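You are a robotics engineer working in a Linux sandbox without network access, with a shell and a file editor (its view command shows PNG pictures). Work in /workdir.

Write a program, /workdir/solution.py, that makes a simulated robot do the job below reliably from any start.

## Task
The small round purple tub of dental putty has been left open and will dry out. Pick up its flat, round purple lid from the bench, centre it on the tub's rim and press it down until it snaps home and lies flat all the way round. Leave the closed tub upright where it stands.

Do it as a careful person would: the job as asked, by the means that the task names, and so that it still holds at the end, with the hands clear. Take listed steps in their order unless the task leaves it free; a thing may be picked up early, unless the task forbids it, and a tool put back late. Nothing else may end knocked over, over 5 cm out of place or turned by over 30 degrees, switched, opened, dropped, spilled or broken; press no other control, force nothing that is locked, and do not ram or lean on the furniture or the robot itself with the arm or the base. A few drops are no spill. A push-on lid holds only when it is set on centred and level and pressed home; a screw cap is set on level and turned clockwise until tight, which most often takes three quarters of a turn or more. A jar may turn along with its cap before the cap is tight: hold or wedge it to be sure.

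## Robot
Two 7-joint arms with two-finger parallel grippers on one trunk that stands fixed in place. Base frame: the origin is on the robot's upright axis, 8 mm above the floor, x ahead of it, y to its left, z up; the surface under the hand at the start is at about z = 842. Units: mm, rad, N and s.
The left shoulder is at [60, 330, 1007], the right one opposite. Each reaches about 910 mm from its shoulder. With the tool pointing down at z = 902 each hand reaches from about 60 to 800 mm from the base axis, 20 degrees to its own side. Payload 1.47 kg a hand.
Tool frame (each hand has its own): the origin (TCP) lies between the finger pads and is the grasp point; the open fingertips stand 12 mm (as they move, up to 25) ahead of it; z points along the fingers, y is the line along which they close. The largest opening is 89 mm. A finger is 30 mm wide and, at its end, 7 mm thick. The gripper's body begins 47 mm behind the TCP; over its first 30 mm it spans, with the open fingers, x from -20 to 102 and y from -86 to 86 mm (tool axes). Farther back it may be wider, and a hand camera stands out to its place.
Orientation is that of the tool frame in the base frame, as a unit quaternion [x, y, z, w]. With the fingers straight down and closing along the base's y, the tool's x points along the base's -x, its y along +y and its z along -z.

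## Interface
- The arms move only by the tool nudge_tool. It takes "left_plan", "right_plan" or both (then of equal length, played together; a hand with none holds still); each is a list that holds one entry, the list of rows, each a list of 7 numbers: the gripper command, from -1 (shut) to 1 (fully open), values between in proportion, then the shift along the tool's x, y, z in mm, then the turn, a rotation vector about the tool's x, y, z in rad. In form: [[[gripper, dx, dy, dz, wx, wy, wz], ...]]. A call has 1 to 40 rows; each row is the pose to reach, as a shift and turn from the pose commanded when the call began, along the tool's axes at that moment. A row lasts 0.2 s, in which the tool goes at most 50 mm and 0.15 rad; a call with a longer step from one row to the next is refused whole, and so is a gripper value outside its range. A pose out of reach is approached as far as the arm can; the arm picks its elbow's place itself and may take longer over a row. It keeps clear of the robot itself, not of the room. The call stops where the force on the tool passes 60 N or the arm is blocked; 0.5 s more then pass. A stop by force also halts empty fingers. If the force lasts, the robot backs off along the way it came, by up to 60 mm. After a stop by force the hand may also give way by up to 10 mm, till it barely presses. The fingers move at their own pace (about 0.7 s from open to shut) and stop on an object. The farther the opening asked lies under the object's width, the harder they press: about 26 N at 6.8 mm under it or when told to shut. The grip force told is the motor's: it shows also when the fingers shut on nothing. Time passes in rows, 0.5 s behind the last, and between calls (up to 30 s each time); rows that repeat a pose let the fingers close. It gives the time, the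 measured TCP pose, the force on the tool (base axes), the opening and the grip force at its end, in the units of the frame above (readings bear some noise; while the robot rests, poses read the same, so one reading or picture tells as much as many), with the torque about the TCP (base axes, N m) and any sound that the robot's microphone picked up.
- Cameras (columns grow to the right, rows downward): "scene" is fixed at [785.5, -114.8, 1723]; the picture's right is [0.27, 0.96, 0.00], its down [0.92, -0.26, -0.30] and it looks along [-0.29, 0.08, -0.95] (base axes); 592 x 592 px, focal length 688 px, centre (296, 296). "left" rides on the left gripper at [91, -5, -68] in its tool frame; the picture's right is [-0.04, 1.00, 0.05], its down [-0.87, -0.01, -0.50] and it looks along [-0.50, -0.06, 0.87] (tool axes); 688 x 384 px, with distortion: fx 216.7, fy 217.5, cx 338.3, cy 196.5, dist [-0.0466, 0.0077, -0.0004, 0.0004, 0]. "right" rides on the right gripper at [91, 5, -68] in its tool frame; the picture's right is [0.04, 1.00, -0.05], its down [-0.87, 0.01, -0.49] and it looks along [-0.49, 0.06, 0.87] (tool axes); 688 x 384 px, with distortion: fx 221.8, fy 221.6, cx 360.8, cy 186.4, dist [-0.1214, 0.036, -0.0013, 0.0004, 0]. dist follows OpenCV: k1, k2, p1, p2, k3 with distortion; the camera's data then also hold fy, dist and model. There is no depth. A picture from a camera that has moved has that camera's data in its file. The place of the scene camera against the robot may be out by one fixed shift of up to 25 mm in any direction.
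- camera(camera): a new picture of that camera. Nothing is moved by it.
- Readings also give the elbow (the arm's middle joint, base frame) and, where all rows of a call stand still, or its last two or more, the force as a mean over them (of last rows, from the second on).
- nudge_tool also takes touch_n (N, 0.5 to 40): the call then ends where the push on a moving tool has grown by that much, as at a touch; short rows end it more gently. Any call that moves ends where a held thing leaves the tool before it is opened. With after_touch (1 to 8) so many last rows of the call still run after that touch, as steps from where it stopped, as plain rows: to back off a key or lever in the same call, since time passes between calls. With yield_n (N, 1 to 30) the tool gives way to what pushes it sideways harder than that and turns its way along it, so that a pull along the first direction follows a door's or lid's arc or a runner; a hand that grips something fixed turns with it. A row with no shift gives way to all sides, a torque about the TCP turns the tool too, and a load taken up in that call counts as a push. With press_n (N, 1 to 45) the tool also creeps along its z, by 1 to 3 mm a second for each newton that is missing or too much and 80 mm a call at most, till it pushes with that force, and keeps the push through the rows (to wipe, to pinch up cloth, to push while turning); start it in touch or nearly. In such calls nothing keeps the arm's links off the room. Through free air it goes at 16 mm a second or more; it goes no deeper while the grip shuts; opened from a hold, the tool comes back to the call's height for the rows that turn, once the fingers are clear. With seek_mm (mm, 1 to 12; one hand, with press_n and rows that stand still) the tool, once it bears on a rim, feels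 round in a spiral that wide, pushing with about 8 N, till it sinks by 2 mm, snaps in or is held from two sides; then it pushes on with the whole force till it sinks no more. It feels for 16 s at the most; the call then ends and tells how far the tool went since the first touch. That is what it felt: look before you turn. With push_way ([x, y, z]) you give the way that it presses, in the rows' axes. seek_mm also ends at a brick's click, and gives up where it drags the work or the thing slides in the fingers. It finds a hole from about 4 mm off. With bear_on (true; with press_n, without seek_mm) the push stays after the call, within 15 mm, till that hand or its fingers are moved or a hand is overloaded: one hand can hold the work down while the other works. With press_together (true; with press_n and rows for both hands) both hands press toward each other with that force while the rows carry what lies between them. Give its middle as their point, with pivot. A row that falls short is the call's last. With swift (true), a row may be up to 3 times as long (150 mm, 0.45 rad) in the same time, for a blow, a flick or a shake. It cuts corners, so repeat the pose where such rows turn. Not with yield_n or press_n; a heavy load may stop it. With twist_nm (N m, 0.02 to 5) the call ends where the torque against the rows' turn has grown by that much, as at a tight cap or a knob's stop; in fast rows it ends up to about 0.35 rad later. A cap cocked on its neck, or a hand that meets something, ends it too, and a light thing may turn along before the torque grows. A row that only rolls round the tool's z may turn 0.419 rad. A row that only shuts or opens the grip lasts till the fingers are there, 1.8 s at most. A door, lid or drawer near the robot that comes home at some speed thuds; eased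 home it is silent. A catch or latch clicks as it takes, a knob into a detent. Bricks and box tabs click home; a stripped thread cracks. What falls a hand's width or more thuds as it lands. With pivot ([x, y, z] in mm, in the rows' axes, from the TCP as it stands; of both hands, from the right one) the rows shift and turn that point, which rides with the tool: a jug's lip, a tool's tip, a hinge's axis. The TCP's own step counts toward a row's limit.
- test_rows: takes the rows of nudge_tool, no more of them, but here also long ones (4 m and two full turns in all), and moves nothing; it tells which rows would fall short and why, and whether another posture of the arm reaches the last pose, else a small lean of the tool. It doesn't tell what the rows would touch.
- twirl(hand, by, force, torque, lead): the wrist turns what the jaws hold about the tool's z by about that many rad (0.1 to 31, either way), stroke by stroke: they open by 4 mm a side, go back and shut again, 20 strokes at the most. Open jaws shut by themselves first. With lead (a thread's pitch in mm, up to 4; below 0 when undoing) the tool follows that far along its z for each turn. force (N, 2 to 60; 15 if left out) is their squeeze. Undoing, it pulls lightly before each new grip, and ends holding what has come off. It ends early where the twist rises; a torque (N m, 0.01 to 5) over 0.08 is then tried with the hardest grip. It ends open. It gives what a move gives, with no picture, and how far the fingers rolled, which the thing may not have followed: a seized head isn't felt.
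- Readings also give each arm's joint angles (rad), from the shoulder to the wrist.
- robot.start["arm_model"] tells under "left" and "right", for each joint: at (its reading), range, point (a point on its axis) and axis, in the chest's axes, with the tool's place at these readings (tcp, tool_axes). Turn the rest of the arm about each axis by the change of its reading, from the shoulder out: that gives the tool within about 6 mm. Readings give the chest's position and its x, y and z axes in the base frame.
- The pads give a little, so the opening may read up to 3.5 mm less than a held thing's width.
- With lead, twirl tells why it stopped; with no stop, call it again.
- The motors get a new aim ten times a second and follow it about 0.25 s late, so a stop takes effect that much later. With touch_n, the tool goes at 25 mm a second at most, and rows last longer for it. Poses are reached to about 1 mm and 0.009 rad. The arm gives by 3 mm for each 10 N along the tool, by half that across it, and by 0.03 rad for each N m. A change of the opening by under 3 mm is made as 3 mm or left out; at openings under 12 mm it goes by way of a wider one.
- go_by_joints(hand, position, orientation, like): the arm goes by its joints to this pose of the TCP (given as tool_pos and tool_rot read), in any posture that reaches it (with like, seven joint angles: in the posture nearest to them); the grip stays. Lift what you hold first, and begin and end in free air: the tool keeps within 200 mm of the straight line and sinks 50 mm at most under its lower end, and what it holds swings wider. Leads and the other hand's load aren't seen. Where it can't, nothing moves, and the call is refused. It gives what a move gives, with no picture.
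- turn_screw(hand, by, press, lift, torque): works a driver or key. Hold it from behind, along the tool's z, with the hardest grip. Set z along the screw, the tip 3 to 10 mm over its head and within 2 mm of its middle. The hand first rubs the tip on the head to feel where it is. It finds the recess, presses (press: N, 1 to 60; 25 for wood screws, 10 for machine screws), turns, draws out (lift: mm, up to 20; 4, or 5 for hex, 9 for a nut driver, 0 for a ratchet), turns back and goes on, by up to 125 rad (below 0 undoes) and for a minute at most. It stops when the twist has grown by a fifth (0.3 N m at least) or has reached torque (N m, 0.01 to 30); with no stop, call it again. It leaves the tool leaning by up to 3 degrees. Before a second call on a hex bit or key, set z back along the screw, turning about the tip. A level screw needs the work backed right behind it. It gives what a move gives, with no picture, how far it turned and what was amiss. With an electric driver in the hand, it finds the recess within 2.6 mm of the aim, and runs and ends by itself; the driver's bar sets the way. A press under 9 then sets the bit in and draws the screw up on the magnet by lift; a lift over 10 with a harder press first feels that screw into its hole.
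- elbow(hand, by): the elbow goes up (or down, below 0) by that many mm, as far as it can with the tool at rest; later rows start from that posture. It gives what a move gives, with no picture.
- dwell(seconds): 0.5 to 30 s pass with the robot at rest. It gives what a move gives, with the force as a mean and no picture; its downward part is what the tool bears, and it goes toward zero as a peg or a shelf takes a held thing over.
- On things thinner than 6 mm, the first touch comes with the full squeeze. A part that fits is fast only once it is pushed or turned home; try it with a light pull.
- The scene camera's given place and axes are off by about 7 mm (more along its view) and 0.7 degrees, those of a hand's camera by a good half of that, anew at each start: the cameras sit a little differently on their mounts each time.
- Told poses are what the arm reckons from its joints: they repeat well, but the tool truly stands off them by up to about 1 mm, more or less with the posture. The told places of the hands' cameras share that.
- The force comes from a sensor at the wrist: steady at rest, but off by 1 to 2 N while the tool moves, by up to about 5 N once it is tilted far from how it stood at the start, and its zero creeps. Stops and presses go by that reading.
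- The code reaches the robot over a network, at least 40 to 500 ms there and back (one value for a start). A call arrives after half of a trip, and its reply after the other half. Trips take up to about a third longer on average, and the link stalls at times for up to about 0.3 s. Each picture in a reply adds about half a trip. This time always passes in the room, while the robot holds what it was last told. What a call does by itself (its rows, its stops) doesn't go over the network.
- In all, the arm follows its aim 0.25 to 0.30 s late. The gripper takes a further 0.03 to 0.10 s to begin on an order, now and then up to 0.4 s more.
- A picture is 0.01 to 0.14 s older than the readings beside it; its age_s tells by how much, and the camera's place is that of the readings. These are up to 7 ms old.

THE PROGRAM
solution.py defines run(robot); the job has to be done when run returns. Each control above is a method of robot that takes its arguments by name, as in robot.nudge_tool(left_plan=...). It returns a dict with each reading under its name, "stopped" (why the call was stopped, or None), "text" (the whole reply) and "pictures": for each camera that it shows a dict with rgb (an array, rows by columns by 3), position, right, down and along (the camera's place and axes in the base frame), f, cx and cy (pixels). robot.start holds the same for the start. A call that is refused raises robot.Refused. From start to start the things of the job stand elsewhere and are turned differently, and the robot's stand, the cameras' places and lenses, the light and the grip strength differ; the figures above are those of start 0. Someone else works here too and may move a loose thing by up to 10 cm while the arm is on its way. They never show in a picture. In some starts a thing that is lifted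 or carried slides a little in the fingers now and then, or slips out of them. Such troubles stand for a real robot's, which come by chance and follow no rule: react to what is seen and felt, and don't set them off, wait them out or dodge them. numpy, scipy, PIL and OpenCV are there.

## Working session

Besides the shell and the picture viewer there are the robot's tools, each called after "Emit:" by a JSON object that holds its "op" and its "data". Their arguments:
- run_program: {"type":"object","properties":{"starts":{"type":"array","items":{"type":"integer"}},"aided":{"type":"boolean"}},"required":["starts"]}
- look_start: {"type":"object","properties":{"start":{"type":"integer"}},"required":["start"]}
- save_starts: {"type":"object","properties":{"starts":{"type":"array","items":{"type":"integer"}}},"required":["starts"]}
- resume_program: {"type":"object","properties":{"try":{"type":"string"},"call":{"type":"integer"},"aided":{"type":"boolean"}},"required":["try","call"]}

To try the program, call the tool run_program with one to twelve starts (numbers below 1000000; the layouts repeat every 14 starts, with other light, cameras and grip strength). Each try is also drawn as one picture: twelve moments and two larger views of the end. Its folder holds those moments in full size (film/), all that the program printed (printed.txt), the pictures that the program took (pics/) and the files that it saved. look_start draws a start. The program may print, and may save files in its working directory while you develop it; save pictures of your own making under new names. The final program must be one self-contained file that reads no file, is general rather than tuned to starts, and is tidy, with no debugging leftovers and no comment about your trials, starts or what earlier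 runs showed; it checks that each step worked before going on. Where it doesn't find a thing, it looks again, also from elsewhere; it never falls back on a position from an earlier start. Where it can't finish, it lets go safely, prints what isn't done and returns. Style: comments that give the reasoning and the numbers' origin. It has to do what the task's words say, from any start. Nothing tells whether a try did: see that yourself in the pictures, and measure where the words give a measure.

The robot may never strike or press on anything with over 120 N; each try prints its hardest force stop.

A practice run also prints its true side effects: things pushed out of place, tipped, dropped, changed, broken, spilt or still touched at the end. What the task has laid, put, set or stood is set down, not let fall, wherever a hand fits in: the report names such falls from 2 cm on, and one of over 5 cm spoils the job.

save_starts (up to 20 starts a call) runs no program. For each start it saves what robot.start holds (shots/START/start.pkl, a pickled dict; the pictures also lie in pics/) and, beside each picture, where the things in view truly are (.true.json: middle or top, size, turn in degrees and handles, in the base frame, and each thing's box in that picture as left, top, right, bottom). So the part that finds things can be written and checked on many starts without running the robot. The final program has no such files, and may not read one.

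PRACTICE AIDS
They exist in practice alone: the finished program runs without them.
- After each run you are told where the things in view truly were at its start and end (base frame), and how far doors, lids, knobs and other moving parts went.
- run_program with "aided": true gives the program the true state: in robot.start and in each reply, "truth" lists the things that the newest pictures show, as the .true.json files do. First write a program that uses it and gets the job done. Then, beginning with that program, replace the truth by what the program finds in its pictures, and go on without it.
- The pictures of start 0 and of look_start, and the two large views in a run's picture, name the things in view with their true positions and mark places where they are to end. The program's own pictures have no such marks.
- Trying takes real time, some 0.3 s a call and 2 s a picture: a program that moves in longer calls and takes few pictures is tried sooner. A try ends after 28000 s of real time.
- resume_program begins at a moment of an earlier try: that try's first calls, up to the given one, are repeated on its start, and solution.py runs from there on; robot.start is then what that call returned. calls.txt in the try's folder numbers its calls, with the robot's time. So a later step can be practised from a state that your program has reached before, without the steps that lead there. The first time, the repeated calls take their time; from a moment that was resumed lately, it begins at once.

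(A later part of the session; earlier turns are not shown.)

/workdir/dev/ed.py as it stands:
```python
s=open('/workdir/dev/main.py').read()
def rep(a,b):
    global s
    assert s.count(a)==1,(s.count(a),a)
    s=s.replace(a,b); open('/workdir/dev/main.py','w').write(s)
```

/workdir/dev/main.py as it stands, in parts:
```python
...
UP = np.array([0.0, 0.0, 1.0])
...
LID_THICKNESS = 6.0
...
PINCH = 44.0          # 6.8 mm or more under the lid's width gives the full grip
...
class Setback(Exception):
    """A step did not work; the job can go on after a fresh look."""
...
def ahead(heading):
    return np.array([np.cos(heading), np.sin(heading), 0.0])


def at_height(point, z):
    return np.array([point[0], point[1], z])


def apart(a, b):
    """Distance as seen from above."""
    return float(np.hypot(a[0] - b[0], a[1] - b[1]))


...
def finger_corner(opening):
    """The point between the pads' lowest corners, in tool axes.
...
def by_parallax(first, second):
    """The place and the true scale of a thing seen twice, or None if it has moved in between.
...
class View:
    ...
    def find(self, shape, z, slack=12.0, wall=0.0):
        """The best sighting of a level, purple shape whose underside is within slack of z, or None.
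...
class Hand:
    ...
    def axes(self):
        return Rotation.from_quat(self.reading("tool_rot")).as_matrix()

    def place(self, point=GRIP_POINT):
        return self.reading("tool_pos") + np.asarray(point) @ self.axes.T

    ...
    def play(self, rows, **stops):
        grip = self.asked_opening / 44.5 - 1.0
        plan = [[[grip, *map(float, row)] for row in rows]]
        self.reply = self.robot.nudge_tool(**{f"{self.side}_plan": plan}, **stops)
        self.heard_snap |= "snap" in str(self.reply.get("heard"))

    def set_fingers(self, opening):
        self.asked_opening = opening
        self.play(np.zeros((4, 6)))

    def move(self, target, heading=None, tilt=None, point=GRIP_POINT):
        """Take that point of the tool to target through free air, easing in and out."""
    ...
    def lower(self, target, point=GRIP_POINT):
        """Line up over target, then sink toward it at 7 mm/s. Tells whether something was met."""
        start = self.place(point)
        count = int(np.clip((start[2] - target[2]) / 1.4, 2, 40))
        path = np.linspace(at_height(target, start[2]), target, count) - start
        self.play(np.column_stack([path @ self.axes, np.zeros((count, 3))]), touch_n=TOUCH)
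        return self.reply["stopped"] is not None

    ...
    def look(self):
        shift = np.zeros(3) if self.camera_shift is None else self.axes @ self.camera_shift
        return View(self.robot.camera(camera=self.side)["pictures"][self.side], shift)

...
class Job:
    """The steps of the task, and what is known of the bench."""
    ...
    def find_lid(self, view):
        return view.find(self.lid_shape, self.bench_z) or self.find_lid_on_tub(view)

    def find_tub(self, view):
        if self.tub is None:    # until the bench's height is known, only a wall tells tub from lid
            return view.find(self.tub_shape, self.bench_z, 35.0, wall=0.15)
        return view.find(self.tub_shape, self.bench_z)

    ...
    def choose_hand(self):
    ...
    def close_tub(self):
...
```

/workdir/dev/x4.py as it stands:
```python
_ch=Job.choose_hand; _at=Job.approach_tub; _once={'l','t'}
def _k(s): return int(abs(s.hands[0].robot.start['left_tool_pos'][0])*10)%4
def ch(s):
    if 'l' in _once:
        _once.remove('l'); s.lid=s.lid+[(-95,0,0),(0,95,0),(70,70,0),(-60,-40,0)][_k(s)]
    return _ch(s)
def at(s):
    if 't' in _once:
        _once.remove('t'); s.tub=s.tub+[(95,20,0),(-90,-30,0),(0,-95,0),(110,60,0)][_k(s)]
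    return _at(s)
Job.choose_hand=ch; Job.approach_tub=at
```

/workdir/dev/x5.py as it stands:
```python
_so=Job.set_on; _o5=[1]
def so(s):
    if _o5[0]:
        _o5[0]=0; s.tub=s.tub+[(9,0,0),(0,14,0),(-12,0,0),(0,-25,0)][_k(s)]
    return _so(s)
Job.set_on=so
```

Emit:
{"op": "run_program", "data": {"starts": [513,70531,70530,211]}}

```text
start 513: the program ran to its end; ended at 128 s after 63 calls; force stops 0; side effects: none; picture: runs/026_start513/film.png
truly, at the start (base frame, mm): putty tub middle [762.0, 96.0, 874.0], turned -36.0 degrees; end lamp lower arm middle [622.0, -288.0, 1135.0], turned to 0.0 degrees (shut -30.0, open 30.0); end lamp swivel middle [589.0, -307.0, 903.0], turned to 0.0 degrees (shut -70.0, open 70.0)
truly, at the end (base frame, mm): putty tub middle [761.0, 96.0, 874.0], turned -37.0 degrees; putty tub lid middle [761.0, 96.0, 893.0], turned -153.0 degrees; end lamp lower arm middle [622.0, -288.0, 1135.0], turned to 0.0 degrees (shut -30.0, open 30.0); end lamp swivel middle [589.0, -307.0, 903.0], turned to 0.0 degrees (shut -70.0, open 70.0); syringe screw plunger middle [783.0, 238.0, 952.0], turned to 0.0 degrees (shut 0.0, open 360.0); teaching lamp swivel middle [650.0, 484.0, 903.0], turned to -0.0 degrees (shut -70.0, open 70.0); dentine syringe middle [783.0, 238.0, 898.0], turned 101.0 degrees; syringe screw plunger middle [781.0, 271.0, 952.0], turned to 0.0 degrees (shut 0.0, open 360.0); teaching lamp lower arm middle [704.0, 503.0, 1120.0], turned to 0.0 degrees (shut -30.0, open 30.0); syringe screw plunger middle [822.0, 240.0, 952.0], turned to 0.0 degrees (shut 0.0, open 360.0); dentine syringe middle [781.0, 271.0, 898.0], turned 97.0 degrees; syringe screw plunger middle [800.0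, 273.0, 952.0], turned to 0.0 degrees (shut 0.0, open 360.0); dentine syringe middle [822.0, 240.0, 898.0], turned 99.0 degrees; dentine syringe middle [800.0, 273.0, 898.0], turned 84.0 degrees; dentine syringe rack middle [811.0, 256.0, 890.0], turned 94.0 degrees; syringe screw plunger middle [841.0, 241.0, 952.0], turned to 0.0 degrees (shut 0.0, open 360.0)
truly, parts that move: end lamp lower arm turns from -30 (shut) to 30 (open) degrees: 0 at the start, 0 to 0 on the way, 0 at the end; end lamp swivel turns from -70 (shut) to 70 (open) degrees: 0 at the start, 0 to 0 on the way, 0 at the end; teaching lamp swivel turns from -70 (shut) to 70 (open) degrees: -0 at the start, -0 to -0 on the way, -0 at the end; teaching lamp lower arm turns from -30 (shut) to 30 (open) degrees: 0 at the start, 0 to 0 on the way, 0 at the end; syringe screw plunger turns from 0 (shut) to 360 (open) degrees: 0 at the start, 0 to 0 on the way, 0 at the end; syringe screw plunger turns from 0 (shut) to 360 (open) degrees: 0 at the start, 0 to 0 on the way, 0 at the end; syringe screw plunger turns from 0 (shut) to 360 (open) degrees: 0 at the start, 0 to 0 on the way, 0 at the end; syringe screw plunger turns from 0 (shut) to 360 (open) degrees: 0 at the start, 0 to 0 on the way, 0 at the end
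Setback: the lid has slipped out of the fingers.
The lid has snapped home and lies flat on the tub.

start 70531: the program ran to its end; ended at 78 s after 44 calls; force stops 0; side effects: none; picture: runs/026_start70531/film.png
truly, at the start (base frame, mm): putty tub middle [629.0, 75.0, 874.0], turned 60.0 degrees; end lamp lower arm middle [568.0, -239.0, 1135.0], turned to 0.0 degrees (shut -30.0, open 30.0); end lamp swivel middle [537.0, -261.0, 903.0], turned to 0.0 degrees (shut -70.0, open 70.0); teaching lamp lower arm middle [577.0, 555.0, 1120.0], turned to 0.0 degrees (shut -30.0, open 30.0); teaching lamp swivel middle [525.0, 532.0, 903.0], turned to -0.0 degrees (shut -70.0, open 70.0); syringe screw plunger middle [647.0, 470.0, 952.0], turned to -0.0 degrees (shut 0.0, open 360.0); syringe screw plunger middle [667.0, 473.0, 952.0], turned to 0.0 degrees (shut 0.0, open 360.0); syringe screw plunger middle [652.0, 436.0, 952.0], turned to -0.0 degrees (shut 0.0, open 360.0); dappen dish middle [641.0, 567.0, 870.0], turned 93.0 degrees; enamel syringe middle [647.0, 470.0, 898.0], turned 104.0 degrees; syringe screw plunger middle [686.0, 476.0, 952.0], turned to -0.0 degrees (shut 0.0, open 360.0); syringe screw plunger middle [672.0, 440.0, 952.0], turned to -0.0 degrees (shut 0.0, open 360.0); cotton roll box lid middle [700.0, 608.0, 920.0], turned to -0.0 degrees (shut 0.0, open 115.0); enamel syringe middle [667.0, 473.0, 898.0], turned 91.0 degrees; putty tub lid middle [732.0, -100.0, 861.0], turned 85.0 degrees; enamel syringe middle [652.0, 436.0, 898.0], turned 110.0 degrees
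truly, at the end (base frame, mm): putty tub lid middle [628.0, 74.0, 893.0], turned 120.0 degrees; end lamp lower arm middle [568.0, -239.0, 1135.0], turned to 0.0 degrees (shut -30.0, open 30.0); end lamp swivel middle [537.0, -261.0, 903.0], turned to 0.0 degrees (shut -70.0, open 70.0); syringe screw plunger middle [680.0, 299.0, 952.0], turned to 0.0 degrees (shut 0.0, open 360.0); dentine syringe middle [680.0, 299.0, 898.0], turned 106.0 degrees; syringe screw plunger middle [675.0, 332.0, 952.0], turned to 0.0 degrees (shut 0.0, open 360.0); syringe screw plunger middle [718.0, 305.0, 952.0], turned to 0.0 degrees (shut 0.0, open 360.0); syringe cap middle [680.0, 299.0, 869.0], turned 106.0 degrees; loose tip cap middle [810.0, -54.0, 863.0], turned -179.0 degrees; syringe screw plunger middle [694.0, 335.0, 952.0], turned to 0.0 degrees (shut 0.0, open 360.0); dentine syringe middle [675.0, 332.0, 898.0], turned 102.0 degrees; syringe screw plunger middle [738.0, 308.0, 952.0], turned to 0.0 degrees (shut 0.0, open 360.0); dentine syringe middle [718.0, 305.0, 898.0], turned 104.0 degrees; felt polishing pad middle [799.0, 167.0, 864.0], turned 75.0 degrees; dentine syringe rack middle [706.0, 320.0, 890.0], turned 99.0 degrees; syringe screw plunger middle [713.0, 338.0, 952.0], turned to 0.0 degrees (shut 0.0, open 360.0)
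truly, parts that move: end lamp lower arm turns from -30 (shut) to 30 (open) degrees: 0 at the start, 0 to 0 on the way, 0 at the end; end lamp swivel turns from -70 (shut) to 70 (open) degrees: 0 at the start, 0 to 0 on the way, 0 at the end; teaching lamp lower arm turns from -30 (shut) to 30 (open) degrees: 0 at the start, 0 to 0 on the way, 0 at the end; teaching lamp swivel turns from -70 (shut) to 70 (open) degrees: -0 at the start, -0 to -0 on the way, -0 at the end; syringe screw plunger turns from 0 (shut) to 360 (open) degrees: -0 at the start, -0 to -0 on the way, -0 at the end; syringe screw plunger turns from 0 (shut) to 360 (open) degrees: 0 at the start, 0 to 0 on the way, 0 at the end; syringe screw plunger turns from 0 (shut) to 360 (open) degrees: -0 at the start, -0 to -0 on the way, -0 at the end; syringe screw plunger turns from 0 (shut) to 360 (open) degrees: -0 at the start, -0 to -0 on the way, -0 at the end
The lid has snapped home and lies flat on the tub.

start 70530: the program ran to its end; ended at 100 s after 49 calls; force stops 0; side effects: none; picture: runs/026_start70530/film.png
truly, at the start (base frame, mm): putty tub middle [832.0, 80.0, 872.0], turned 10.0 degrees; end lamp lower arm middle [579.0, -346.0, 1133.0], turned to 0.0 degrees (shut -30.0, open 30.0); end lamp swivel middle [546.0, -365.0, 902.0], turned to 0.0 degrees (shut -70.0, open 70.0); teaching lamp lower arm middle [670.0, 444.0, 1118.0], turned to 0.0 degrees (shut -30.0, open 30.0); teaching lamp swivel middle [615.0, 426.0, 902.0], turned to -0.0 degrees (shut -70.0, open 70.0); strip bag middle [749.0, 701.0, 863.0], turned 107.0 degrees; putty tub lid middle [759.0, -217.0, 859.0], turned 75.0 degrees; cotton roll box lid middle [796.0, 484.0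, 921.0], turned to -0.0 degrees (shut 0.0, open 115.0); mixing tip middle [771.0, 545.0, 860.0], turned -161.0 degrees; dappen dish middle [718.0, 422.0, 867.0], turned 116.0 degrees; syringe screw plunger middle [730.0, 352.0, 950.0], turned to -0.0 degrees (shut 0.0, open 360.0)
truly, at the end (base frame, mm): putty tub middle [832.0, 80.0, 872.0], turned 10.0 degrees; syringe screw plunger middle [745.0, 178.0, 950.0], turned to 0.0 degrees (shut 0.0, open 360.0); syringe screw plunger middle [744.0, 212.0, 950.0], turned to 0.0 degrees (shut 0.0, open 360.0); dentine syringe middle [745.0, 178.0, 896.0], turned 100.0 degrees; syringe screw plunger middle [763.0, 213.0, 950.0], turned to 0.0 degrees (shut 0.0, open 360.0); dentine syringe middle [744.0, 212.0, 896.0], turned 96.0 degrees; syringe screw plunger middle [784.0, 180.0, 950.0], turned to 0.0 degrees (shut 0.0, open 360.0); teaching lamp swivel middle [615.0, 426.0, 902.0], turned to -0.0 degrees (shut -70.0, open 70.0); teaching lamp lower arm middle [670.0, 444.0, 1118.0], turned to 0.0 degrees (shut -30.0, open 30.0); syringe screw plunger middle [783.0, 214.0, 950.0], turned to 0.0 degrees (shut 0.0, open 360.0); dentine syringe middle [763.0, 213.0, 896.0], turned 83.0 degrees; dentine syringe middle [784.0, 180.0, 896.0], turned 98.0 degrees; syringe screw plunger middle [804.0, 181.0, 950.0], turned to 0.0 degrees (shut 0.0, open 360.0); dentine syringe rack middle [774.0, 196.0, 888.0], turned 93.0 degrees; end lamp lower arm middle [579.0, -346.0, 1133.0], turned to 0.0 degrees (shut -30.0, open 30.0); dentine syringe middle [783.0, 214.0, 896.0], turned 94.0 degrees
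truly, parts that move: end lamp lower arm turns from -30 (shut) to 30 (open) degrees: 0 at the start, 0 to 0 on the way, 0 at the end; end lamp swivel turns from -70 (shut) to 70 (open) degrees: 0 at the start, 0 to 0 on the way, 0 at the end; teaching lamp lower arm turns from -30 (shut) to 30 (open) degrees: 0 at the start, 0 to 0 on the way, 0 at the end; teaching lamp swivel turns from -70 (shut) to 70 (open) degrees: -0 at the start, -0 to -0 on the way, -0 at the end; cotton roll box lid turns from 0 (shut) to 115 (open) degrees: -0 at the start, -0 to -0 on the way, -0 at the end; syringe screw plunger turns from 0 (shut) to 360 (open) degrees: -0 at the start, -0 to -0 on the way, -0 at the end; syringe screw plunger turns from 0 (shut) to 360 (open) degrees: 0 at the start, 0 to 0 on the way, 0 at the end; syringe screw plunger turns from 0 (shut) to 360 (open) degrees: 0 at the start, 0 to 0 on the way, 0 at the end
The lid has snapped home and lies flat on the tub.

start 211: the program ran to its end; ended at 65 s after 38 calls; force stops 0; side effects: none; picture: runs/026_start211/film.png
truly, at the start (base frame, mm): putty tub middle [645.0, 144.0, 874.0], turned -19.0 degrees; end lamp lower arm middle [580.0, -135.0, 1136.0], turned to 0.0 degrees (shut -30.0, open 30.0); end lamp swivel middle [551.0, -158.0, 904.0], turned to 0.0 degrees (shut -70.0, open 70.0); syringe screw plunger middle [670.0, 407.0, 952.0], turned to 0.0 degrees (shut 0.0, open 360.0); syringe screw plunger middle [663.0, 441.0, 952.0], turned to 0.0 degrees (shut 0.0, open 360.0); dentine syringe middle [670.0, 407.0, 899.0], turned 108.0 degrees; syringe screw plunger middle [682.0, 445.0, 952.0], turned to 0.0 degrees (shut 0.0, open 360.0); syringe screw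 plunger middle [708.0, 415.0, 952.0], turned to 0.0 degrees (shut 0.0, open 360.0); dentine syringe middle [663.0, 441.0, 899.0], turned 104.0 degrees; syringe screw plunger middle [702.0, 448.0, 952.0], turned to 0.0 degrees (shut 0.0, open 360.0); dentine syringe middle [682.0, 445.0, 899.0], turned 91.0 degrees; syringe screw plunger middle [727.0, 419.0, 952.0], turned to 0.0 degrees (shut 0.0, open 360.0); dentine syringe middle [708.0, 415.0, 899.0], turned 106.0 degrees; dentine syringe rack middle [695.0, 430.0, 891.0], turned 101.0 degrees; syringe screw plunger middle [721.0, 452.0, 952.0], turned to 0.0 degrees (shut 0.0, open 360.0); dentine syringe middle [727.0, 419.0, 899.0], turned 94.0 degrees
truly, at the end (base frame, mm): putty tub middle [645.0, 145.0, 874.0], turned -19.0 degrees; end lamp lower arm middle [580.0, -135.0, 1136.0], turned to 0.0 degrees (shut -30.0, open 30.0); end lamp swivel middle [551.0, -158.0, 904.0], turned to 0.0 degrees (shut -70.0, open 70.0); putty tub lid middle [645.0, 145.0, 894.0], turned 148.0 degrees; end lamp upper arm middle [726.0, -19.0, 1359.0], turned to 0.0 degrees (shut -35.0, open 35.0); loose tip cap middle [816.0, 31.0, 863.0], turned -169.0 degrees; stain pot lid middle [841.0, -20.0, 878.0], turned 133.0 degrees; stain pot middle [841.0, -20.0, 865.0], turned 133.0 degrees; syringe screw plunger middle [670.0, 407.0, 952.0], turned to 0.0 degrees (shut 0.0, open 360.0)
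truly, parts that move: end lamp lower arm turns from -30 (shut) to 30 (open) degrees: 0 at the start, 0 to 0 on the way, 0 at the end; end lamp swivel turns from -70 (shut) to 70 (open) degrees: 0 at the start, 0 to 0 on the way, 0 at the end; syringe screw plunger turns from 0 (shut) to 360 (open) degrees: 0 at the start, 0 to 0 on the way, 0 at the end; syringe screw plunger turns from 0 (shut) to 360 (open) degrees: 0 at the start, 0 to 0 on the way, 0 at the end; syringe screw plunger turns from 0 (shut) to 360 (open) degrees: 0 at the start, 0 to 0 on the way, 0 at the end; syringe screw plunger turns from 0 (shut) to 360 (open) degrees: 0 at the start, 0 to 0 on the way, 0 at the end; syringe screw plunger turns from 0 (shut) to 360 (open) degrees: 0 at the start, 0 to 0 on the way, 0 at the end; syringe screw plunger turns from 0 (shut) to 360 (open) degrees: 0 at the start, 0 to 0 on the way, 0 at the end
The lid has snapped home and lies flat on the tub.
```

```bash
cd /workdir && PYTHONPATH=dev python - <<'E'
from ed import rep
rep('''            hand.move(self.lid + 14 * UP)
            touched''','''            touched''')
rep('''< 1.8:
                break
''','''< 1.8:
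                break
            hand.move(hand.place() + 14 * UP)
''')
rep('''    def look_beside_tub(self):''','''    def look_again(self):
        """A new picture; if it shows the tub, the tub's place is brought up to date."""
        view = self.hand.look()
        seen = self.find_tub(view)
        if seen:
            self.tub = seen.place
        return view

    def look_beside_tub(self):''')
rep('''        view = hand.look()
        tub = self.find_tub(view)
        self.tub = tub.place if tub else self.tub
''','''        view = self.look_again()
''')
rep('''seen = self.find_lid(self.hand.look())''','''seen = self.find_lid(self.look_again())''')
rep('''    def close_tub(self):
''','''    def close_tub(self):
        """The whole job; after a setback it is taken up again from wherever the lid then lies."""
''')
rep('''    def choose_hand(self):
''','''    def choose_hand(self):
        """Tilt and heading for the pick. A hand that takes over looks with its own camera first."""
''')
rep('''    def play(self, rows, **stops):
        grip = self.asked_opening / 44.5 - 1.0
''','''    def play(self, rows, **stops):
        grip = 2 * self.asked_opening / MAX_OPENING - 1.0
''')
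rep('''OPEN = 66.0  ''','''MAX_OPENING = 89.0
OPEN = 66.0  ''')
rep('''        pace = 12.0 if self.holds_lid else 25.0
''','''        pace = 12.0 if self.holds_lid else 25.0    # mm a row; a lid that slips is not flung
''')
rep('''ATTEMPTS = 12
''','''ATTEMPTS = 12         # enough even if every other carry ends in a slip
''')
E
awk 'length>100{print FILENAME": "FNR": "length}' dev/main.py; python - <<'E'
import ast,re
s=open('/workdir/dev/main.py').read(); t=ast.parse(s)
names=[n.name for n in ast.walk(t) if isinstance(n,(ast.FunctionDef,ast.ClassDef))]+re.findall(r'^([A-Z_]+) =',s,re.M)
print('unused:',[n for n in names if len(re.findall(r'\b'+n+r'\b',s))<2]); print(re.findall(r'(?i).*(?:trial|debug|earlier|open\(|truth|start \d).*',s))
E
cat dev/main.py dev/dbg.py dev/x4.py dev/x5.py > solution.py; cat >> solution.py <<'E'
_so2=Job.set_on; _o6=[0]
def so2(s):
    _o6[0]+=1
    if _o6[0]==2:
        s.hand.move(at_height(s.tub,s.carry_z)-12*ahead(s.hand.heading)); s.hand.set_fingers(OPEN); raise Setback('test drop on the rim')
    _so2(s)
Job.set_on=so2
E
```

```text
unused: []
[]
```

Emit:
{"op": "run_program", "data": {"starts": [23,8], "aided": true}}

```text
start 23: the program ran to its end; ended at 194 s after 94 calls; force stops 0; side effects: none; picture: runs/027_start23/film.png
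truly, at the start (base frame, mm): putty tub middle [762.0, 96.0, 874.0], turned -36.0 degrees; end lamp lower arm middle [622.0, -288.0, 1135.0], turned to 0.0 degrees (shut -30.0, open 30.0); end lamp swivel middle [589.0, -307.0, 903.0], turned to 0.0 degrees (shut -70.0, open 70.0)
truly, at the end (base frame, mm): putty tub middle [761.0, 96.0, 874.0], turned -37.0 degrees; putty tub lid middle [761.0, 96.0, 893.0], turned -175.0 degrees; end lamp lower arm middle [622.0, -288.0, 1135.0], turned to 0.0 degrees (shut -30.0, open 30.0); end lamp swivel middle [589.0, -307.0, 903.0], turned to 0.0 degrees (shut -70.0, open 70.0); syringe screw plunger middle [783.0, 238.0, 952.0], turned to -0.0 degrees (shut 0.0, open 360.0); teaching lamp swivel middle [650.0, 484.0, 903.0], turned to -0.0 degrees (shut -70.0, open 70.0); dentine syringe middle [783.0, 238.0, 898.0], turned 101.0 degrees; syringe screw plunger middle [781.0, 271.0, 952.0], turned to -0.0 degrees (shut 0.0, open 360.0); teaching lamp lower arm middle [704.0, 503.0, 1120.0], turned to 0.0 degrees (shut -30.0, open 30.0); syringe screw plunger middle [822.0, 240.0, 952.0], turned to -0.0 degrees (shut 0.0, open 360.0); dentine syringe middle [781.0, 271.0, 898.0], turned 97.0 degrees; syringe screw plunger middle [800.0, 273.0, 952.0], turned to -0.0 degrees (shut 0.0, open 360.0); dentine syringe middle [822.0, 240.0, 898.0], turned 99.0 degrees; dentine syringe middle [800.0, 273.0, 898.0], turned 84.0 degrees; syringe screw plunger middle [820.0, 274.0, 952.0], turned to -0.0 degrees (shut 0.0, open 360.0); syringe screw plunger middle [841.0, 241.0, 952.0], turned to 0.0 degrees (shut 0.0, open 360.0)
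truly, parts that move: end lamp lower arm turns from -30 (shut) to 30 (open) degrees: 0 at the start, 0 to 0 on the way, 0 at the end; end lamp swivel turns from -70 (shut) to 70 (open) degrees: 0 at the start, 0 to 0 on the way, 0 at the end; teaching lamp swivel turns from -70 (shut) to 70 (open) degrees: -0 at the start, -0 to -0 on the way, -0 at the end; teaching lamp lower arm turns from -30 (shut) to 30 (open) degrees: 0 at the start, 0 to 0 on the way, 0 at the end; syringe screw plunger turns from 0 (shut) to 360 (open) degrees: -0 at the start, -0 to -0 on the way, -0 at the end; syringe screw plunger turns from 0 (shut) to 360 (open) degrees: -0 at the start, -0 to -0 on the way, -0 at the end; syringe screw plunger turns from 0 (shut) to 360 (open) degrees: -0 at the start, -0 to -0 on the way, -0 at the end; syringe screw plunger turns from 0 (shut) to 360 (open) degrees: -0 at the start, -0 to -0 on the way, -0 at the end
Setback: the tub is no longer under the lid.
Setback: test drop on the rim.
Setback: the lid is no longer where it was.
The lid has snapped home and lies flat on the tub.

start 8: the program ran to its end; ended at 186 s after 110 calls; force stops 0; side effects: none; picture: runs/027_start8/film.png
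truly, at the start (base frame, mm): putty tub middle [794.0, 158.0, 868.0], turned -71.0 degrees; end lamp lower arm middle [609.0, -283.0, 1129.0], turned to 0.0 degrees (shut -30.0, open 30.0); syringe screw plunger middle [698.0, 260.0, 945.0], turned to 0.0 degrees (shut 0.0, open 360.0); syringe screw plunger middle [691.0, 293.0, 945.0], turned to 0.0 degrees (shut 0.0, open 360.0); syringe screw plunger middle [710.0, 297.0, 945.0], turned to 0.0 degrees (shut 0.0, open 360.0); syringe screw plunger middle [664.0, 396.0, 945.0], turned to -0.0 degrees (shut 0.0, open 360.0); dentine syringe middle [698.0, 260.0, 892.0], turned 108.0 degrees; dentine syringe middle [691.0, 293.0, 892.0], turned 104.0 degrees; teaching lamp lower arm middle [583.0, 512.0, 1114.0], turned to 0.0 degrees (shut -30.0, open 30.0); teaching lamp swivel middle [532.0, 486.0, 897.0], turned to -0.0 degrees (shut -70.0, open 70.0); syringe screw plunger middle [657.0, 430.0, 945.0], turned to -0.0 degrees (shut 0.0, open 360.0); syringe screw plunger middle [736.0, 268.0, 945.0], turned to 0.0 degrees (shut 0.0, open 360.0); syringe screw plunger middle [683.0, 400.0, 945.0], turned to -0.0 degrees (shut 0.0, open 360.0); syringe screw plunger middle [729.0, 301.0, 945.0], turned to 0.0 degrees (shut 0.0, open 360.0); dentine syringe middle [710.0, 297.0, 892.0], turned 91.0 degrees; enamel syringe middle [664.0, 396.0, 892.0], turned 112.0 degrees
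truly, at the end (base frame, mm): putty tub middle [795.0, 158.0, 868.0], turned -71.0 degrees; end lamp lower arm middle [609.0, -283.0, 1129.0], turned to 0.0 degrees (shut -30.0, open 30.0); syringe screw plunger middle [698.0, 260.0, 945.0], turned to 0.0 degrees (shut 0.0, open 360.0); end lamp swivel middle [580.0, -306.0, 897.0], turned to 0.0 degrees (shut -70.0, open 70.0); dentine syringe middle [698.0, 260.0, 892.0], turned 108.0 degrees; syringe screw plunger middle [691.0, 293.0, 945.0], turned to 0.0 degrees (shut 0.0, open 360.0); syringe screw plunger middle [736.0, 268.0, 945.0], turned to 0.0 degrees (shut 0.0, open 360.0); putty tub lid middle [784.0, 154.0, 887.0], turned 137.0 degrees; syringe screw plunger middle [710.0, 297.0, 945.0], turned to 0.0 degrees (shut 0.0, open 360.0); dentine syringe middle [691.0, 293.0, 892.0], turned 104.0 degrees; syringe screw plunger middle [755.0, 271.0, 945.0], turned to 0.0 degrees (shut 0.0, open 360.0); dentine syringe middle [736.0, 268.0, 892.0], turned 106.0 degrees; syringe screw plunger middle [729.0, 301.0, 945.0], turned to 0.0 degrees (shut 0.0, open 360.0); dentine syringe middle [710.0, 297.0, 892.0], turned 91.0 degrees; dentine syringe rack middle [723.0, 282.0, 884.0], turned 101.0 degrees; dentine syringe middle [755.0, 271.0, 892.0], turned 94.0 degrees
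truly, parts that move: end lamp lower arm turns from -30 (shut) to 30 (open) degrees: 0 at the start, 0 to 0 on the way, 0 at the end; syringe screw plunger turns from 0 (shut) to 360 (open) degrees: 0 at the start, 0 to 0 on the way, 0 at the end; syringe screw plunger turns from 0 (shut) to 360 (open) degrees: 0 at the start, 0 to 0 on the way, 0 at the end; syringe screw plunger turns from 0 (shut) to 360 (open) degrees: 0 at the start, 0 to 0 on the way, 0 at the end; syringe screw plunger turns from 0 (shut) to 360 (open) degrees: -0 at the start, -0 to -0 on the way, -0 at the end; teaching lamp lower arm turns from -30 (shut) to 30 (open) degrees: 0 at the start, 0 to 0 on the way, 0 at the end; teaching lamp swivel turns from -70 (shut) to 70 (open) degrees: -0 at the start, -0 to -0 on the way, -0 at the end; syringe screw plunger turns from 0 (shut) to 360 (open) degrees: -0 at the start, -0 to -0 on the way, -0 at the end
Setback: the lid is no longer where it was.
Setback: the tub is no longer under the lid.
Setback: the lid has slipped out of the fingers.
Setback: test drop on the rim.
Setback: the fingers missed the lid.
Setback: the fingers missed the lid.
Not done: the lid is not pressed home on the tub, because the lid is nowhere to be seen.
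```

```bash
cd /workdir && awk '/so2 move/{p=1} p' runs/027_start8/log.txt | sed -E 's/ q \[[^]]*\]//; s/ +/ /g; s/array//' | cut -c1-105 | grep -v 'let_go' | head -58; echo; awk '/so2 move/{p=1} p' runs/027_start23/log.txt | sed -E 's/ q \[[^]]*\]//; s/ +/ /g; s/array//' | cut -c1-105 | grep -v 'let_go' | head -16
```

```text
 116.8 l so2 move [784.7 154. 894.2] [20.3 45. ] F [ 0.3 0. -0.2] op 53.2 
 118.5 l so2 set_fingers [784.6 154.1 894.3] [20.3 45. ] F [ 0.3 0. -0.3] op 66.4 
 look 26
 find tub 852.1 (([785.1, 154.3, 862.1]), 0.71, 0.0) r 26.07
 find lid 852.1 None r 27.0
 find lid 886.2 (([784.8, 154.2, 883.6]), 0.71, 0.0) r 27.0
 123.7 l approach_lid move [737.9 137. 978.5] [20.2 45. ] F [ 0.4 -0.1 -0.4] op 66.4 
 look 27
 find lid 883.6 (([784.6, 153.6, 878.7]), 0.83, 0.0) r 27.0
 126.0 l approach_lid move [783.8 153.5 920. ] [20.2 45. ] F [ 0.3 -0.1 -0.3] op 65.9 
 look 28
 find lid 878.7 (([784.9, 154.1, 884.3]), 0.71, 0.0) r 27.0
 131.1 l pick_up lower [785.8 154. 892. ] [20.2 45. ] F [ 0.1 0.2 -0.6] op 65.9 
 look 29
 find lid 891.3 (([784.7, 154.1, 886.7]), 0.83, 0.0) r 25.89
 133.3 l pick_up set_fingers [785.7 154. 891.9] [20.2 45. ] F [ 0.1 0.2 -0.5] op 44.0 
 look 30
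 find tub 852.1 (([785. , 154.4, 862.6]), 0.71, 0.0) r 26.07
 find lid 852.1 None r 25.89
 find lid 886.2 (([785.1, 154.4, 891.6]), 0.71, 0.0) r 25.89
 140.6 l approach_lid move [738.8 137.6 987. ] [20.2 45. ] F [ 0.1 0. -0.3] op 65.9 
 look 31
 find lid 891.6 (([783.4, 153.3, 888.2]), 0.88, 0.0) r 25.89
 142.7 l approach_lid move [783.2 152.2 930.1] [20.2 45. ] F [ 0.1 -0.2 0. ] op 65.9 
 look 32
 find lid 888.2 (([785.1, 154.4, 891.9]), 0.71, 0.0) r 25.89
 148.8 l pick_up lower [785.1 154.5 893.7] [20.2 45. ] F [-0.1 -0.2 -0.4] op 65.9 
 look 33
 find lid 894.2 (([784.5, 154.1, 888.6]), 0.83, 0.0) r 25.54
 151.0 l pick_up set_fingers [785.1 154.6 894.1] [20.2 45. ] F [ 0.2 -0.2 -0.2] op 44.0 
 look 34
 find tub 852.1 (([785. , 154.3, 862.3]), 0.75, 0.0) r 26.07
 find lid 852.1 None r 25.54
 find lid 886.2 None r 25.54
 158.5 l look_beside_tub move [681.6 116.8 942.2] [20.2 45. ] F [ 0.1 0. -0.5] op 65.9 
 look 35
 find tub 852.1 (([794. , 157.8, 853.1]), 0.71, 0.25) r 26.07
 find lid 852.1 None r 25.54
 find lid 886.2 None r 25.54
 162.1 l survey move [ 480.4 21.3 1036.3] [ 0. 58.] F [ 0.2 0.4 -0.1] op 65.9 
 look 36
 find tub 852.1 (([794.8, 158.1, 850.2]), 0.88, 0.49) r 26.07
 find lid 852.1 None r 25.54
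 find lid 886.2 None r 25.54
 165.7 l search move [ 450.4 19.4 1035.1] [28.6 58. ] F [ 0. -0.4 -0.3] op 65.9 
 look 37
 find lid 852.1 None r 25.54
 find lid 886.2 None r 25.54
 169.9 l search move [ 449.4 20. 1034.3] [-28.6 58. ] F [ 0.2 -0.1 -0.6] op 65.9 
 look 38
 find lid 852.1 None r 25.54
 find lid 886.2 None r 25.54
 172.7 l search move [610.5 60. 975.1] [ 0. 58.] F [-0.2 -0.1 -0.7] op 65.9 
 look 39
 find lid 852.1 None r 25.54
 find lid 886.2 None r 25.54
 175.2 l search move [729.4 79.5 965.6] [ 0. 58.] F [-0.1 -0.1 -0.4] op 65.9 
 look 40

 107.3 r so2 move [751.2 92.9 900.5] [17.6 45. ] F [-0.8 1.3 -1.4] op 53.6 
 109.2 r so2 set_fingers [751.4 92.5 900.2] [17.6 45. ] F [-1. 1.1 -1.3] op 66.2 
 look 19
 find tub 858.3 (([750.3, 93.5, 869.4]), 0.67, 0.0) r 26.04
 find lid 858.3 None r 27.0
 find lid 892.4 (([749.9, 93.4, 890.7]), 0.67, 0.0) r 27.0
 115.2 r approach_lid move [701.2 83. 985.8] [12.5 45. ] F [-0.8 1.1 -1.2] op 66.2 
 look 20
 find lid 890.7 None r 27.0
 look 21
 find tub 858.3 None r 26.04
 find lid 858.3 None r 27.0
 find lid 892.4 (([750.4, 93.6, 890.2]), 0.67, 0.0) r 27.0
 121.8 r approach_lid move [700.3 83.1 984.9] [12.6 45. ] F [-0.7 1. -1.3] op 66.2 
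 look 22
 find lid 890.2 (([750.4, 93.4, 890.8]), 0.67, 0.0) r 27.0
```

```bash
cd /workdir && PYTHONPATH=dev python - <<'E'
import ed
from ed import rep
a=ed.s.index('    def approach_lid(self'); b=ed.s.index('        hand.set_fingers(PINCH)\n        if not hand.holds_lid:\n            raise Setback("the fingers missed the lid")')
rep(ed.s[a:b],'''    def sight_lid(self):
        seen = self.find_lid(self.hand.look())
        if not seen or apart(seen.place, self.lid) > 20:
            raise Setback("the lid is no longer where it was")
        self.lid = seen.place
        return seen

    def approach_lid(self, tilt, heading):
        """Come in over the lid, high enough to clear the tub, and measure its size on the way."""
        slanted = None
        if apart(self.lid, self.tub) > 90:    # any nearer, and a slanted view merges their outlines
            self.hand.move(self.lid - 50 * ahead(heading) + 95 * UP, heading, tilt)
            slanted = self.sight_lid()
        self.hand.move(self.lid + (self.carry_z - self.bench_z) * UP, heading, tilt)
        from_above = self.sight_lid()
        if slanted:
            measured = by_parallax(slanted, from_above)
            if not measured:
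                raise Setback("the lid has moved")
            self.lid, scale = measured
            self.lid_shape = self.lid_shape * scale

    def pick_up(self):
        """Pinch the lid across its middle, with the pads' corners level with its underside."""
        hand, on_tub = self.hand, self.lid_is_on_tub
        lid_z = self.lid[2]    # as seen before the fingers' shadows fall on its edge
        for _ in range(3):
            touched = hand.lower(at_height(self.lid, self.rim_z + 1 if on_tub else lid_z - 10))
            seen = self.sight_lid()
            too_high = hand.place(finger_corner(OPEN))[2] - lid_z
            down = on_tub or (touched and abs(too_high) < LID_THICKNESS)
            # A corner covers 6 mm of the lid's edge less what it is off along the heading.
            if down and apart(hand.place(), self.lid) < 1.8:
                break
            hand.move(hand.place() + 14 * UP)
        else:
            raise Setback("the fingers do not get down beside the lid")
        if not on_tub:
            # Touch tells the bench's height better than sight: make the camera agree with it.
            sight = seen.eye - hand.place()
            hand.camera_shift = hand.camera_shift + hand.axes.T @ sight * too_high / sight[2]
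            self.bench_z = lid_z + too_high
''')
rep('''        seen = self.find_tub(view)
        if seen:''','''        seen = view.find(self.tub_shape, self.bench_z, 6.0)    # a lid on it would seem 10 mm high
        if seen:''')
rep('''            view = hand.look()
        return self.find_lid(view)
''','''            view = hand.look()
        seen = self.find_lid(view)
        if not seen:    # on the tub or behind it, the lid stands out only from right above
            hand.move(at_height(self.tub, self.rim_z + 30))
            seen = self.find_lid(hand.look())
        return seen
''')
rep('''    def look_beside_tub(self):''','''    def look_round_tub(self):''')
rep('''self.look_beside_tub()''','''self.look_round_tub()''')
E
awk 'length>100{print FILENAME": "FNR": "length}' dev/main.py
cat > dev/x8.py <<'E'
ATTEMPTS=25
_so2=Job.set_on; _D=[(12,0),(5,0),(21,0),(0,9),(-8,0),(2.5,0),(40,0)]
def so2(s):
    if _D:
        a,b=_D.pop(0); h=s.hand.heading
        s.hand.move(at_height(s.tub,s.carry_z)-a*ahead(h)+b*ahead(h+np.pi/2)); s.hand.set_fingers(OPEN); raise Setback(f'test {a} {b}')
    _so2(s)
Job.set_on=so2
E
cat dev/main.py dev/dbg.py dev/x8.py > solution.py
```

```text
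(no output)
```

Emit:
{"op": "run_program", "data": {"starts": [23,8], "aided": true}}

```text
start 23: the program ran to its end; ended at 395 s after 225 calls; force stops 0; side effects: none; picture: runs/028_start23/film.png
truly, at the start (base frame, mm): putty tub middle [762.0, 96.0, 874.0], turned -36.0 degrees; end lamp lower arm middle [622.0, -288.0, 1135.0], turned to 0.0 degrees (shut -30.0, open 30.0); end lamp swivel middle [589.0, -307.0, 903.0], turned to 0.0 degrees (shut -70.0, open 70.0)
truly, at the end (base frame, mm): putty tub middle [762.0, 96.0, 874.0], turned -36.0 degrees; putty tub lid middle [769.0, 99.0, 893.0], turned -161.0 degrees; end lamp lower arm middle [622.0, -288.0, 1135.0], turned to 0.0 degrees (shut -30.0, open 30.0); end lamp swivel middle [589.0, -307.0, 903.0], turned to 0.0 degrees (shut -70.0, open 70.0); syringe screw plunger middle [783.0, 238.0, 952.0], turned to -0.0 degrees (shut 0.0, open 360.0); teaching lamp swivel middle [650.0, 484.0, 903.0], turned to -0.0 degrees (shut -70.0, open 70.0); dentine syringe middle [783.0, 238.0, 898.0], turned 101.0 degrees; syringe screw plunger middle [781.0, 271.0, 952.0], turned to -0.0 degrees (shut 0.0, open 360.0); teaching lamp lower arm middle [704.0, 503.0, 1120.0], turned to 0.0 degrees (shut -30.0, open 30.0); dentine syringe middle [781.0, 271.0, 898.0], turned 97.0 degrees; syringe screw plunger middle [822.0, 240.0, 952.0], turned to -0.0 degrees (shut 0.0, open 360.0); syringe screw plunger middle [800.0, 273.0, 952.0], turned to -0.0 degrees (shut 0.0, open 360.0); dentine syringe middle [822.0, 240.0, 898.0], turned 99.0 degrees; dentine syringe middle [800.0, 273.0, 898.0], turned 84.0 degrees; syringe screw plunger middle [820.0, 274.0, 952.0], turned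 to -0.0 degrees (shut 0.0, open 360.0); dentine syringe rack middle [811.0, 256.0, 890.0], turned 94.0 degrees
truly, parts that move: end lamp lower arm turns from -30 (shut) to 30 (open) degrees: 0 at the start, 0 to 0 on the way, 0 at the end; end lamp swivel turns from -70 (shut) to 70 (open) degrees: 0 at the start, 0 to 0 on the way, 0 at the end; teaching lamp swivel turns from -70 (shut) to 70 (open) degrees: -0 at the start, -0 to -0 on the way, -0 at the end; teaching lamp lower arm turns from -30 (shut) to 30 (open) degrees: 0 at the start, 0 to 0 on the way, 0 at the end; syringe screw plunger turns from 0 (shut) to 360 (open) degrees: -0 at the start, -0 to -0 on the way, -0 at the end; syringe screw plunger turns from 0 (shut) to 360 (open) degrees: -0 at the start, -0 to -0 on the way, -0 at the end; syringe screw plunger turns from 0 (shut) to 360 (open) degrees: -0 at the start, -0 to -0 on the way, -0 at the end; syringe screw plunger turns from 0 (shut) to 360 (open) degrees: -0 at the start, -0 to -0 on the way, -0 at the end
Setback: test 12 0.
Setback: test 5 0.
Setback: test 21 0.
Setback: test 0 9.
Setback: the lid is no longer where it was.
Setback: the lid is no longer where it was.
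Setback: the lid is no longer where it was.
Setback: test -8 0.
Setback: the lid is no longer where it was.
Setback: the lid is no longer where it was.
Setback: the lid is no longer where it was.
Setback: the lid is no longer where it was.
Setback: the lid is no longer where it was.
Setback: the lid is no longer where it was.
Setback: the lid is no longer where it was.
Setback: the lid is no longer where it was.
Setback: the lid is no longer where it was.
Setback: the lid is no longer where it was.
Setback: the lid is no longer where it was.
Setback: the lid is no longer where it was.
Setback: the lid is no longer where it was.
Setback: the lid is no longer where it was.
Setback: the lid is no longer where it was.
Setback: the lid is no longer where it was.
Setback: the lid is no longer where it was.
Not done: the lid is not pressed home on the tub, because it did not work in 25 attempts.

start 8: the program ran to its end; ended at 275 s after 165 calls; force stops 0; side effects: none; picture: runs/028_start8/film.png
truly, at the start (base frame, mm): putty tub middle [794.0, 158.0, 868.0], turned -71.0 degrees; end lamp lower arm middle [609.0, -283.0, 1129.0], turned to 0.0 degrees (shut -30.0, open 30.0); syringe screw plunger middle [698.0, 260.0, 945.0], turned to 0.0 degrees (shut 0.0, open 360.0); syringe screw plunger middle [691.0, 293.0, 945.0], turned to 0.0 degrees (shut 0.0, open 360.0); syringe screw plunger middle [710.0, 297.0, 945.0], turned to 0.0 degrees (shut 0.0, open 360.0); syringe screw plunger middle [664.0, 396.0, 945.0], turned to -0.0 degrees (shut 0.0, open 360.0); dentine syringe middle [698.0, 260.0, 892.0], turned 108.0 degrees; dentine syringe middle [691.0, 293.0, 892.0], turned 104.0 degrees; teaching lamp lower arm middle [583.0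, 512.0, 1114.0], turned to 0.0 degrees (shut -30.0, open 30.0); teaching lamp swivel middle [532.0, 486.0, 897.0], turned to -0.0 degrees (shut -70.0, open 70.0); syringe screw plunger middle [657.0, 430.0, 945.0], turned to -0.0 degrees (shut 0.0, open 360.0); syringe screw plunger middle [736.0, 268.0, 945.0], turned to 0.0 degrees (shut 0.0, open 360.0); syringe screw plunger middle [683.0, 400.0, 945.0], turned to -0.0 degrees (shut 0.0, open 360.0); syringe screw plunger middle [729.0, 301.0, 945.0], turned to 0.0 degrees (shut 0.0, open 360.0); dentine syringe middle [710.0, 297.0, 892.0], turned 91.0 degrees; enamel syringe middle [664.0, 396.0, 892.0], turned 112.0 degrees
truly, at the end (base frame, mm): end lamp lower arm middle [609.0, -283.0, 1129.0], turned to 0.0 degrees (shut -30.0, open 30.0); syringe screw plunger middle [698.0, 260.0, 945.0], turned to 0.0 degrees (shut 0.0, open 360.0); end lamp swivel middle [580.0, -306.0, 897.0], turned to 0.0 degrees (shut -70.0, open 70.0); dentine syringe middle [698.0, 260.0, 892.0], turned 108.0 degrees; syringe screw plunger middle [691.0, 293.0, 945.0], turned to 0.0 degrees (shut 0.0, open 360.0); syringe screw plunger middle [736.0, 268.0, 945.0], turned to 0.0 degrees (shut 0.0, open 360.0); syringe screw plunger middle [710.0, 297.0, 945.0], turned to 0.0 degrees (shut 0.0, open 360.0); syringe cap middle [698.0, 260.0, 863.0], turned 108.0 degrees; dentine syringe middle [691.0, 293.0, 892.0], turned 104.0 degrees; putty tub lid middle [794.0, 159.0, 887.0], turned 139.0 degrees; syringe screw plunger middle [755.0, 271.0, 945.0], turned to 0.0 degrees (shut 0.0, open 360.0); dentine syringe middle [736.0, 268.0, 892.0], turned 106.0 degrees; syringe screw plunger middle [729.0, 301.0, 945.0], turned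 to 0.0 degrees (shut 0.0, open 360.0); dentine syringe middle [710.0, 297.0, 892.0], turned 91.0 degrees; dentine syringe rack middle [723.0, 282.0, 884.0], turned 101.0 degrees; syringe cap middle [691.0, 293.0, 863.0], turned 104.0 degrees
truly, parts that move: end lamp lower arm turns from -30 (shut) to 30 (open) degrees: 0 at the start, 0 to 0 on the way, 0 at the end; syringe screw plunger turns from 0 (shut) to 360 (open) degrees: 0 at the start, 0 to 0 on the way, 0 at the end; syringe screw plunger turns from 0 (shut) to 360 (open) degrees: 0 at the start, 0 to 0 on the way, 0 at the end; syringe screw plunger turns from 0 (shut) to 360 (open) degrees: 0 at the start, 0 to 0 on the way, 0 at the end; syringe screw plunger turns from 0 (shut) to 360 (open) degrees: -0 at the start, -0 to -0 on the way, -0 at the end; teaching lamp lower arm turns from -30 (shut) to 30 (open) degrees: 0 at the start, 0 to 0 on the way, 0 at the end; teaching lamp swivel turns from -70 (shut) to 70 (open) degrees: -0 at the start, -0 to -0 on the way, -0 at the end; syringe screw plunger turns from 0 (shut) to 360 (open) degrees: -0 at the start, -0 to -0 on the way, -0 at the end
Setback: test 12 0.
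Setback: test 5 0.
Setback: test 21 0.
Setback: test 0 9.
Setback: test -8 0.
Setback: the lid is no longer where it was.
Setback: the lid is no longer where it was.
Setback: the lid is no longer where it was.
Setback: test 2.5 0.
Setback: test 40 0.
The lid has snapped home and lies flat on the tub.
```

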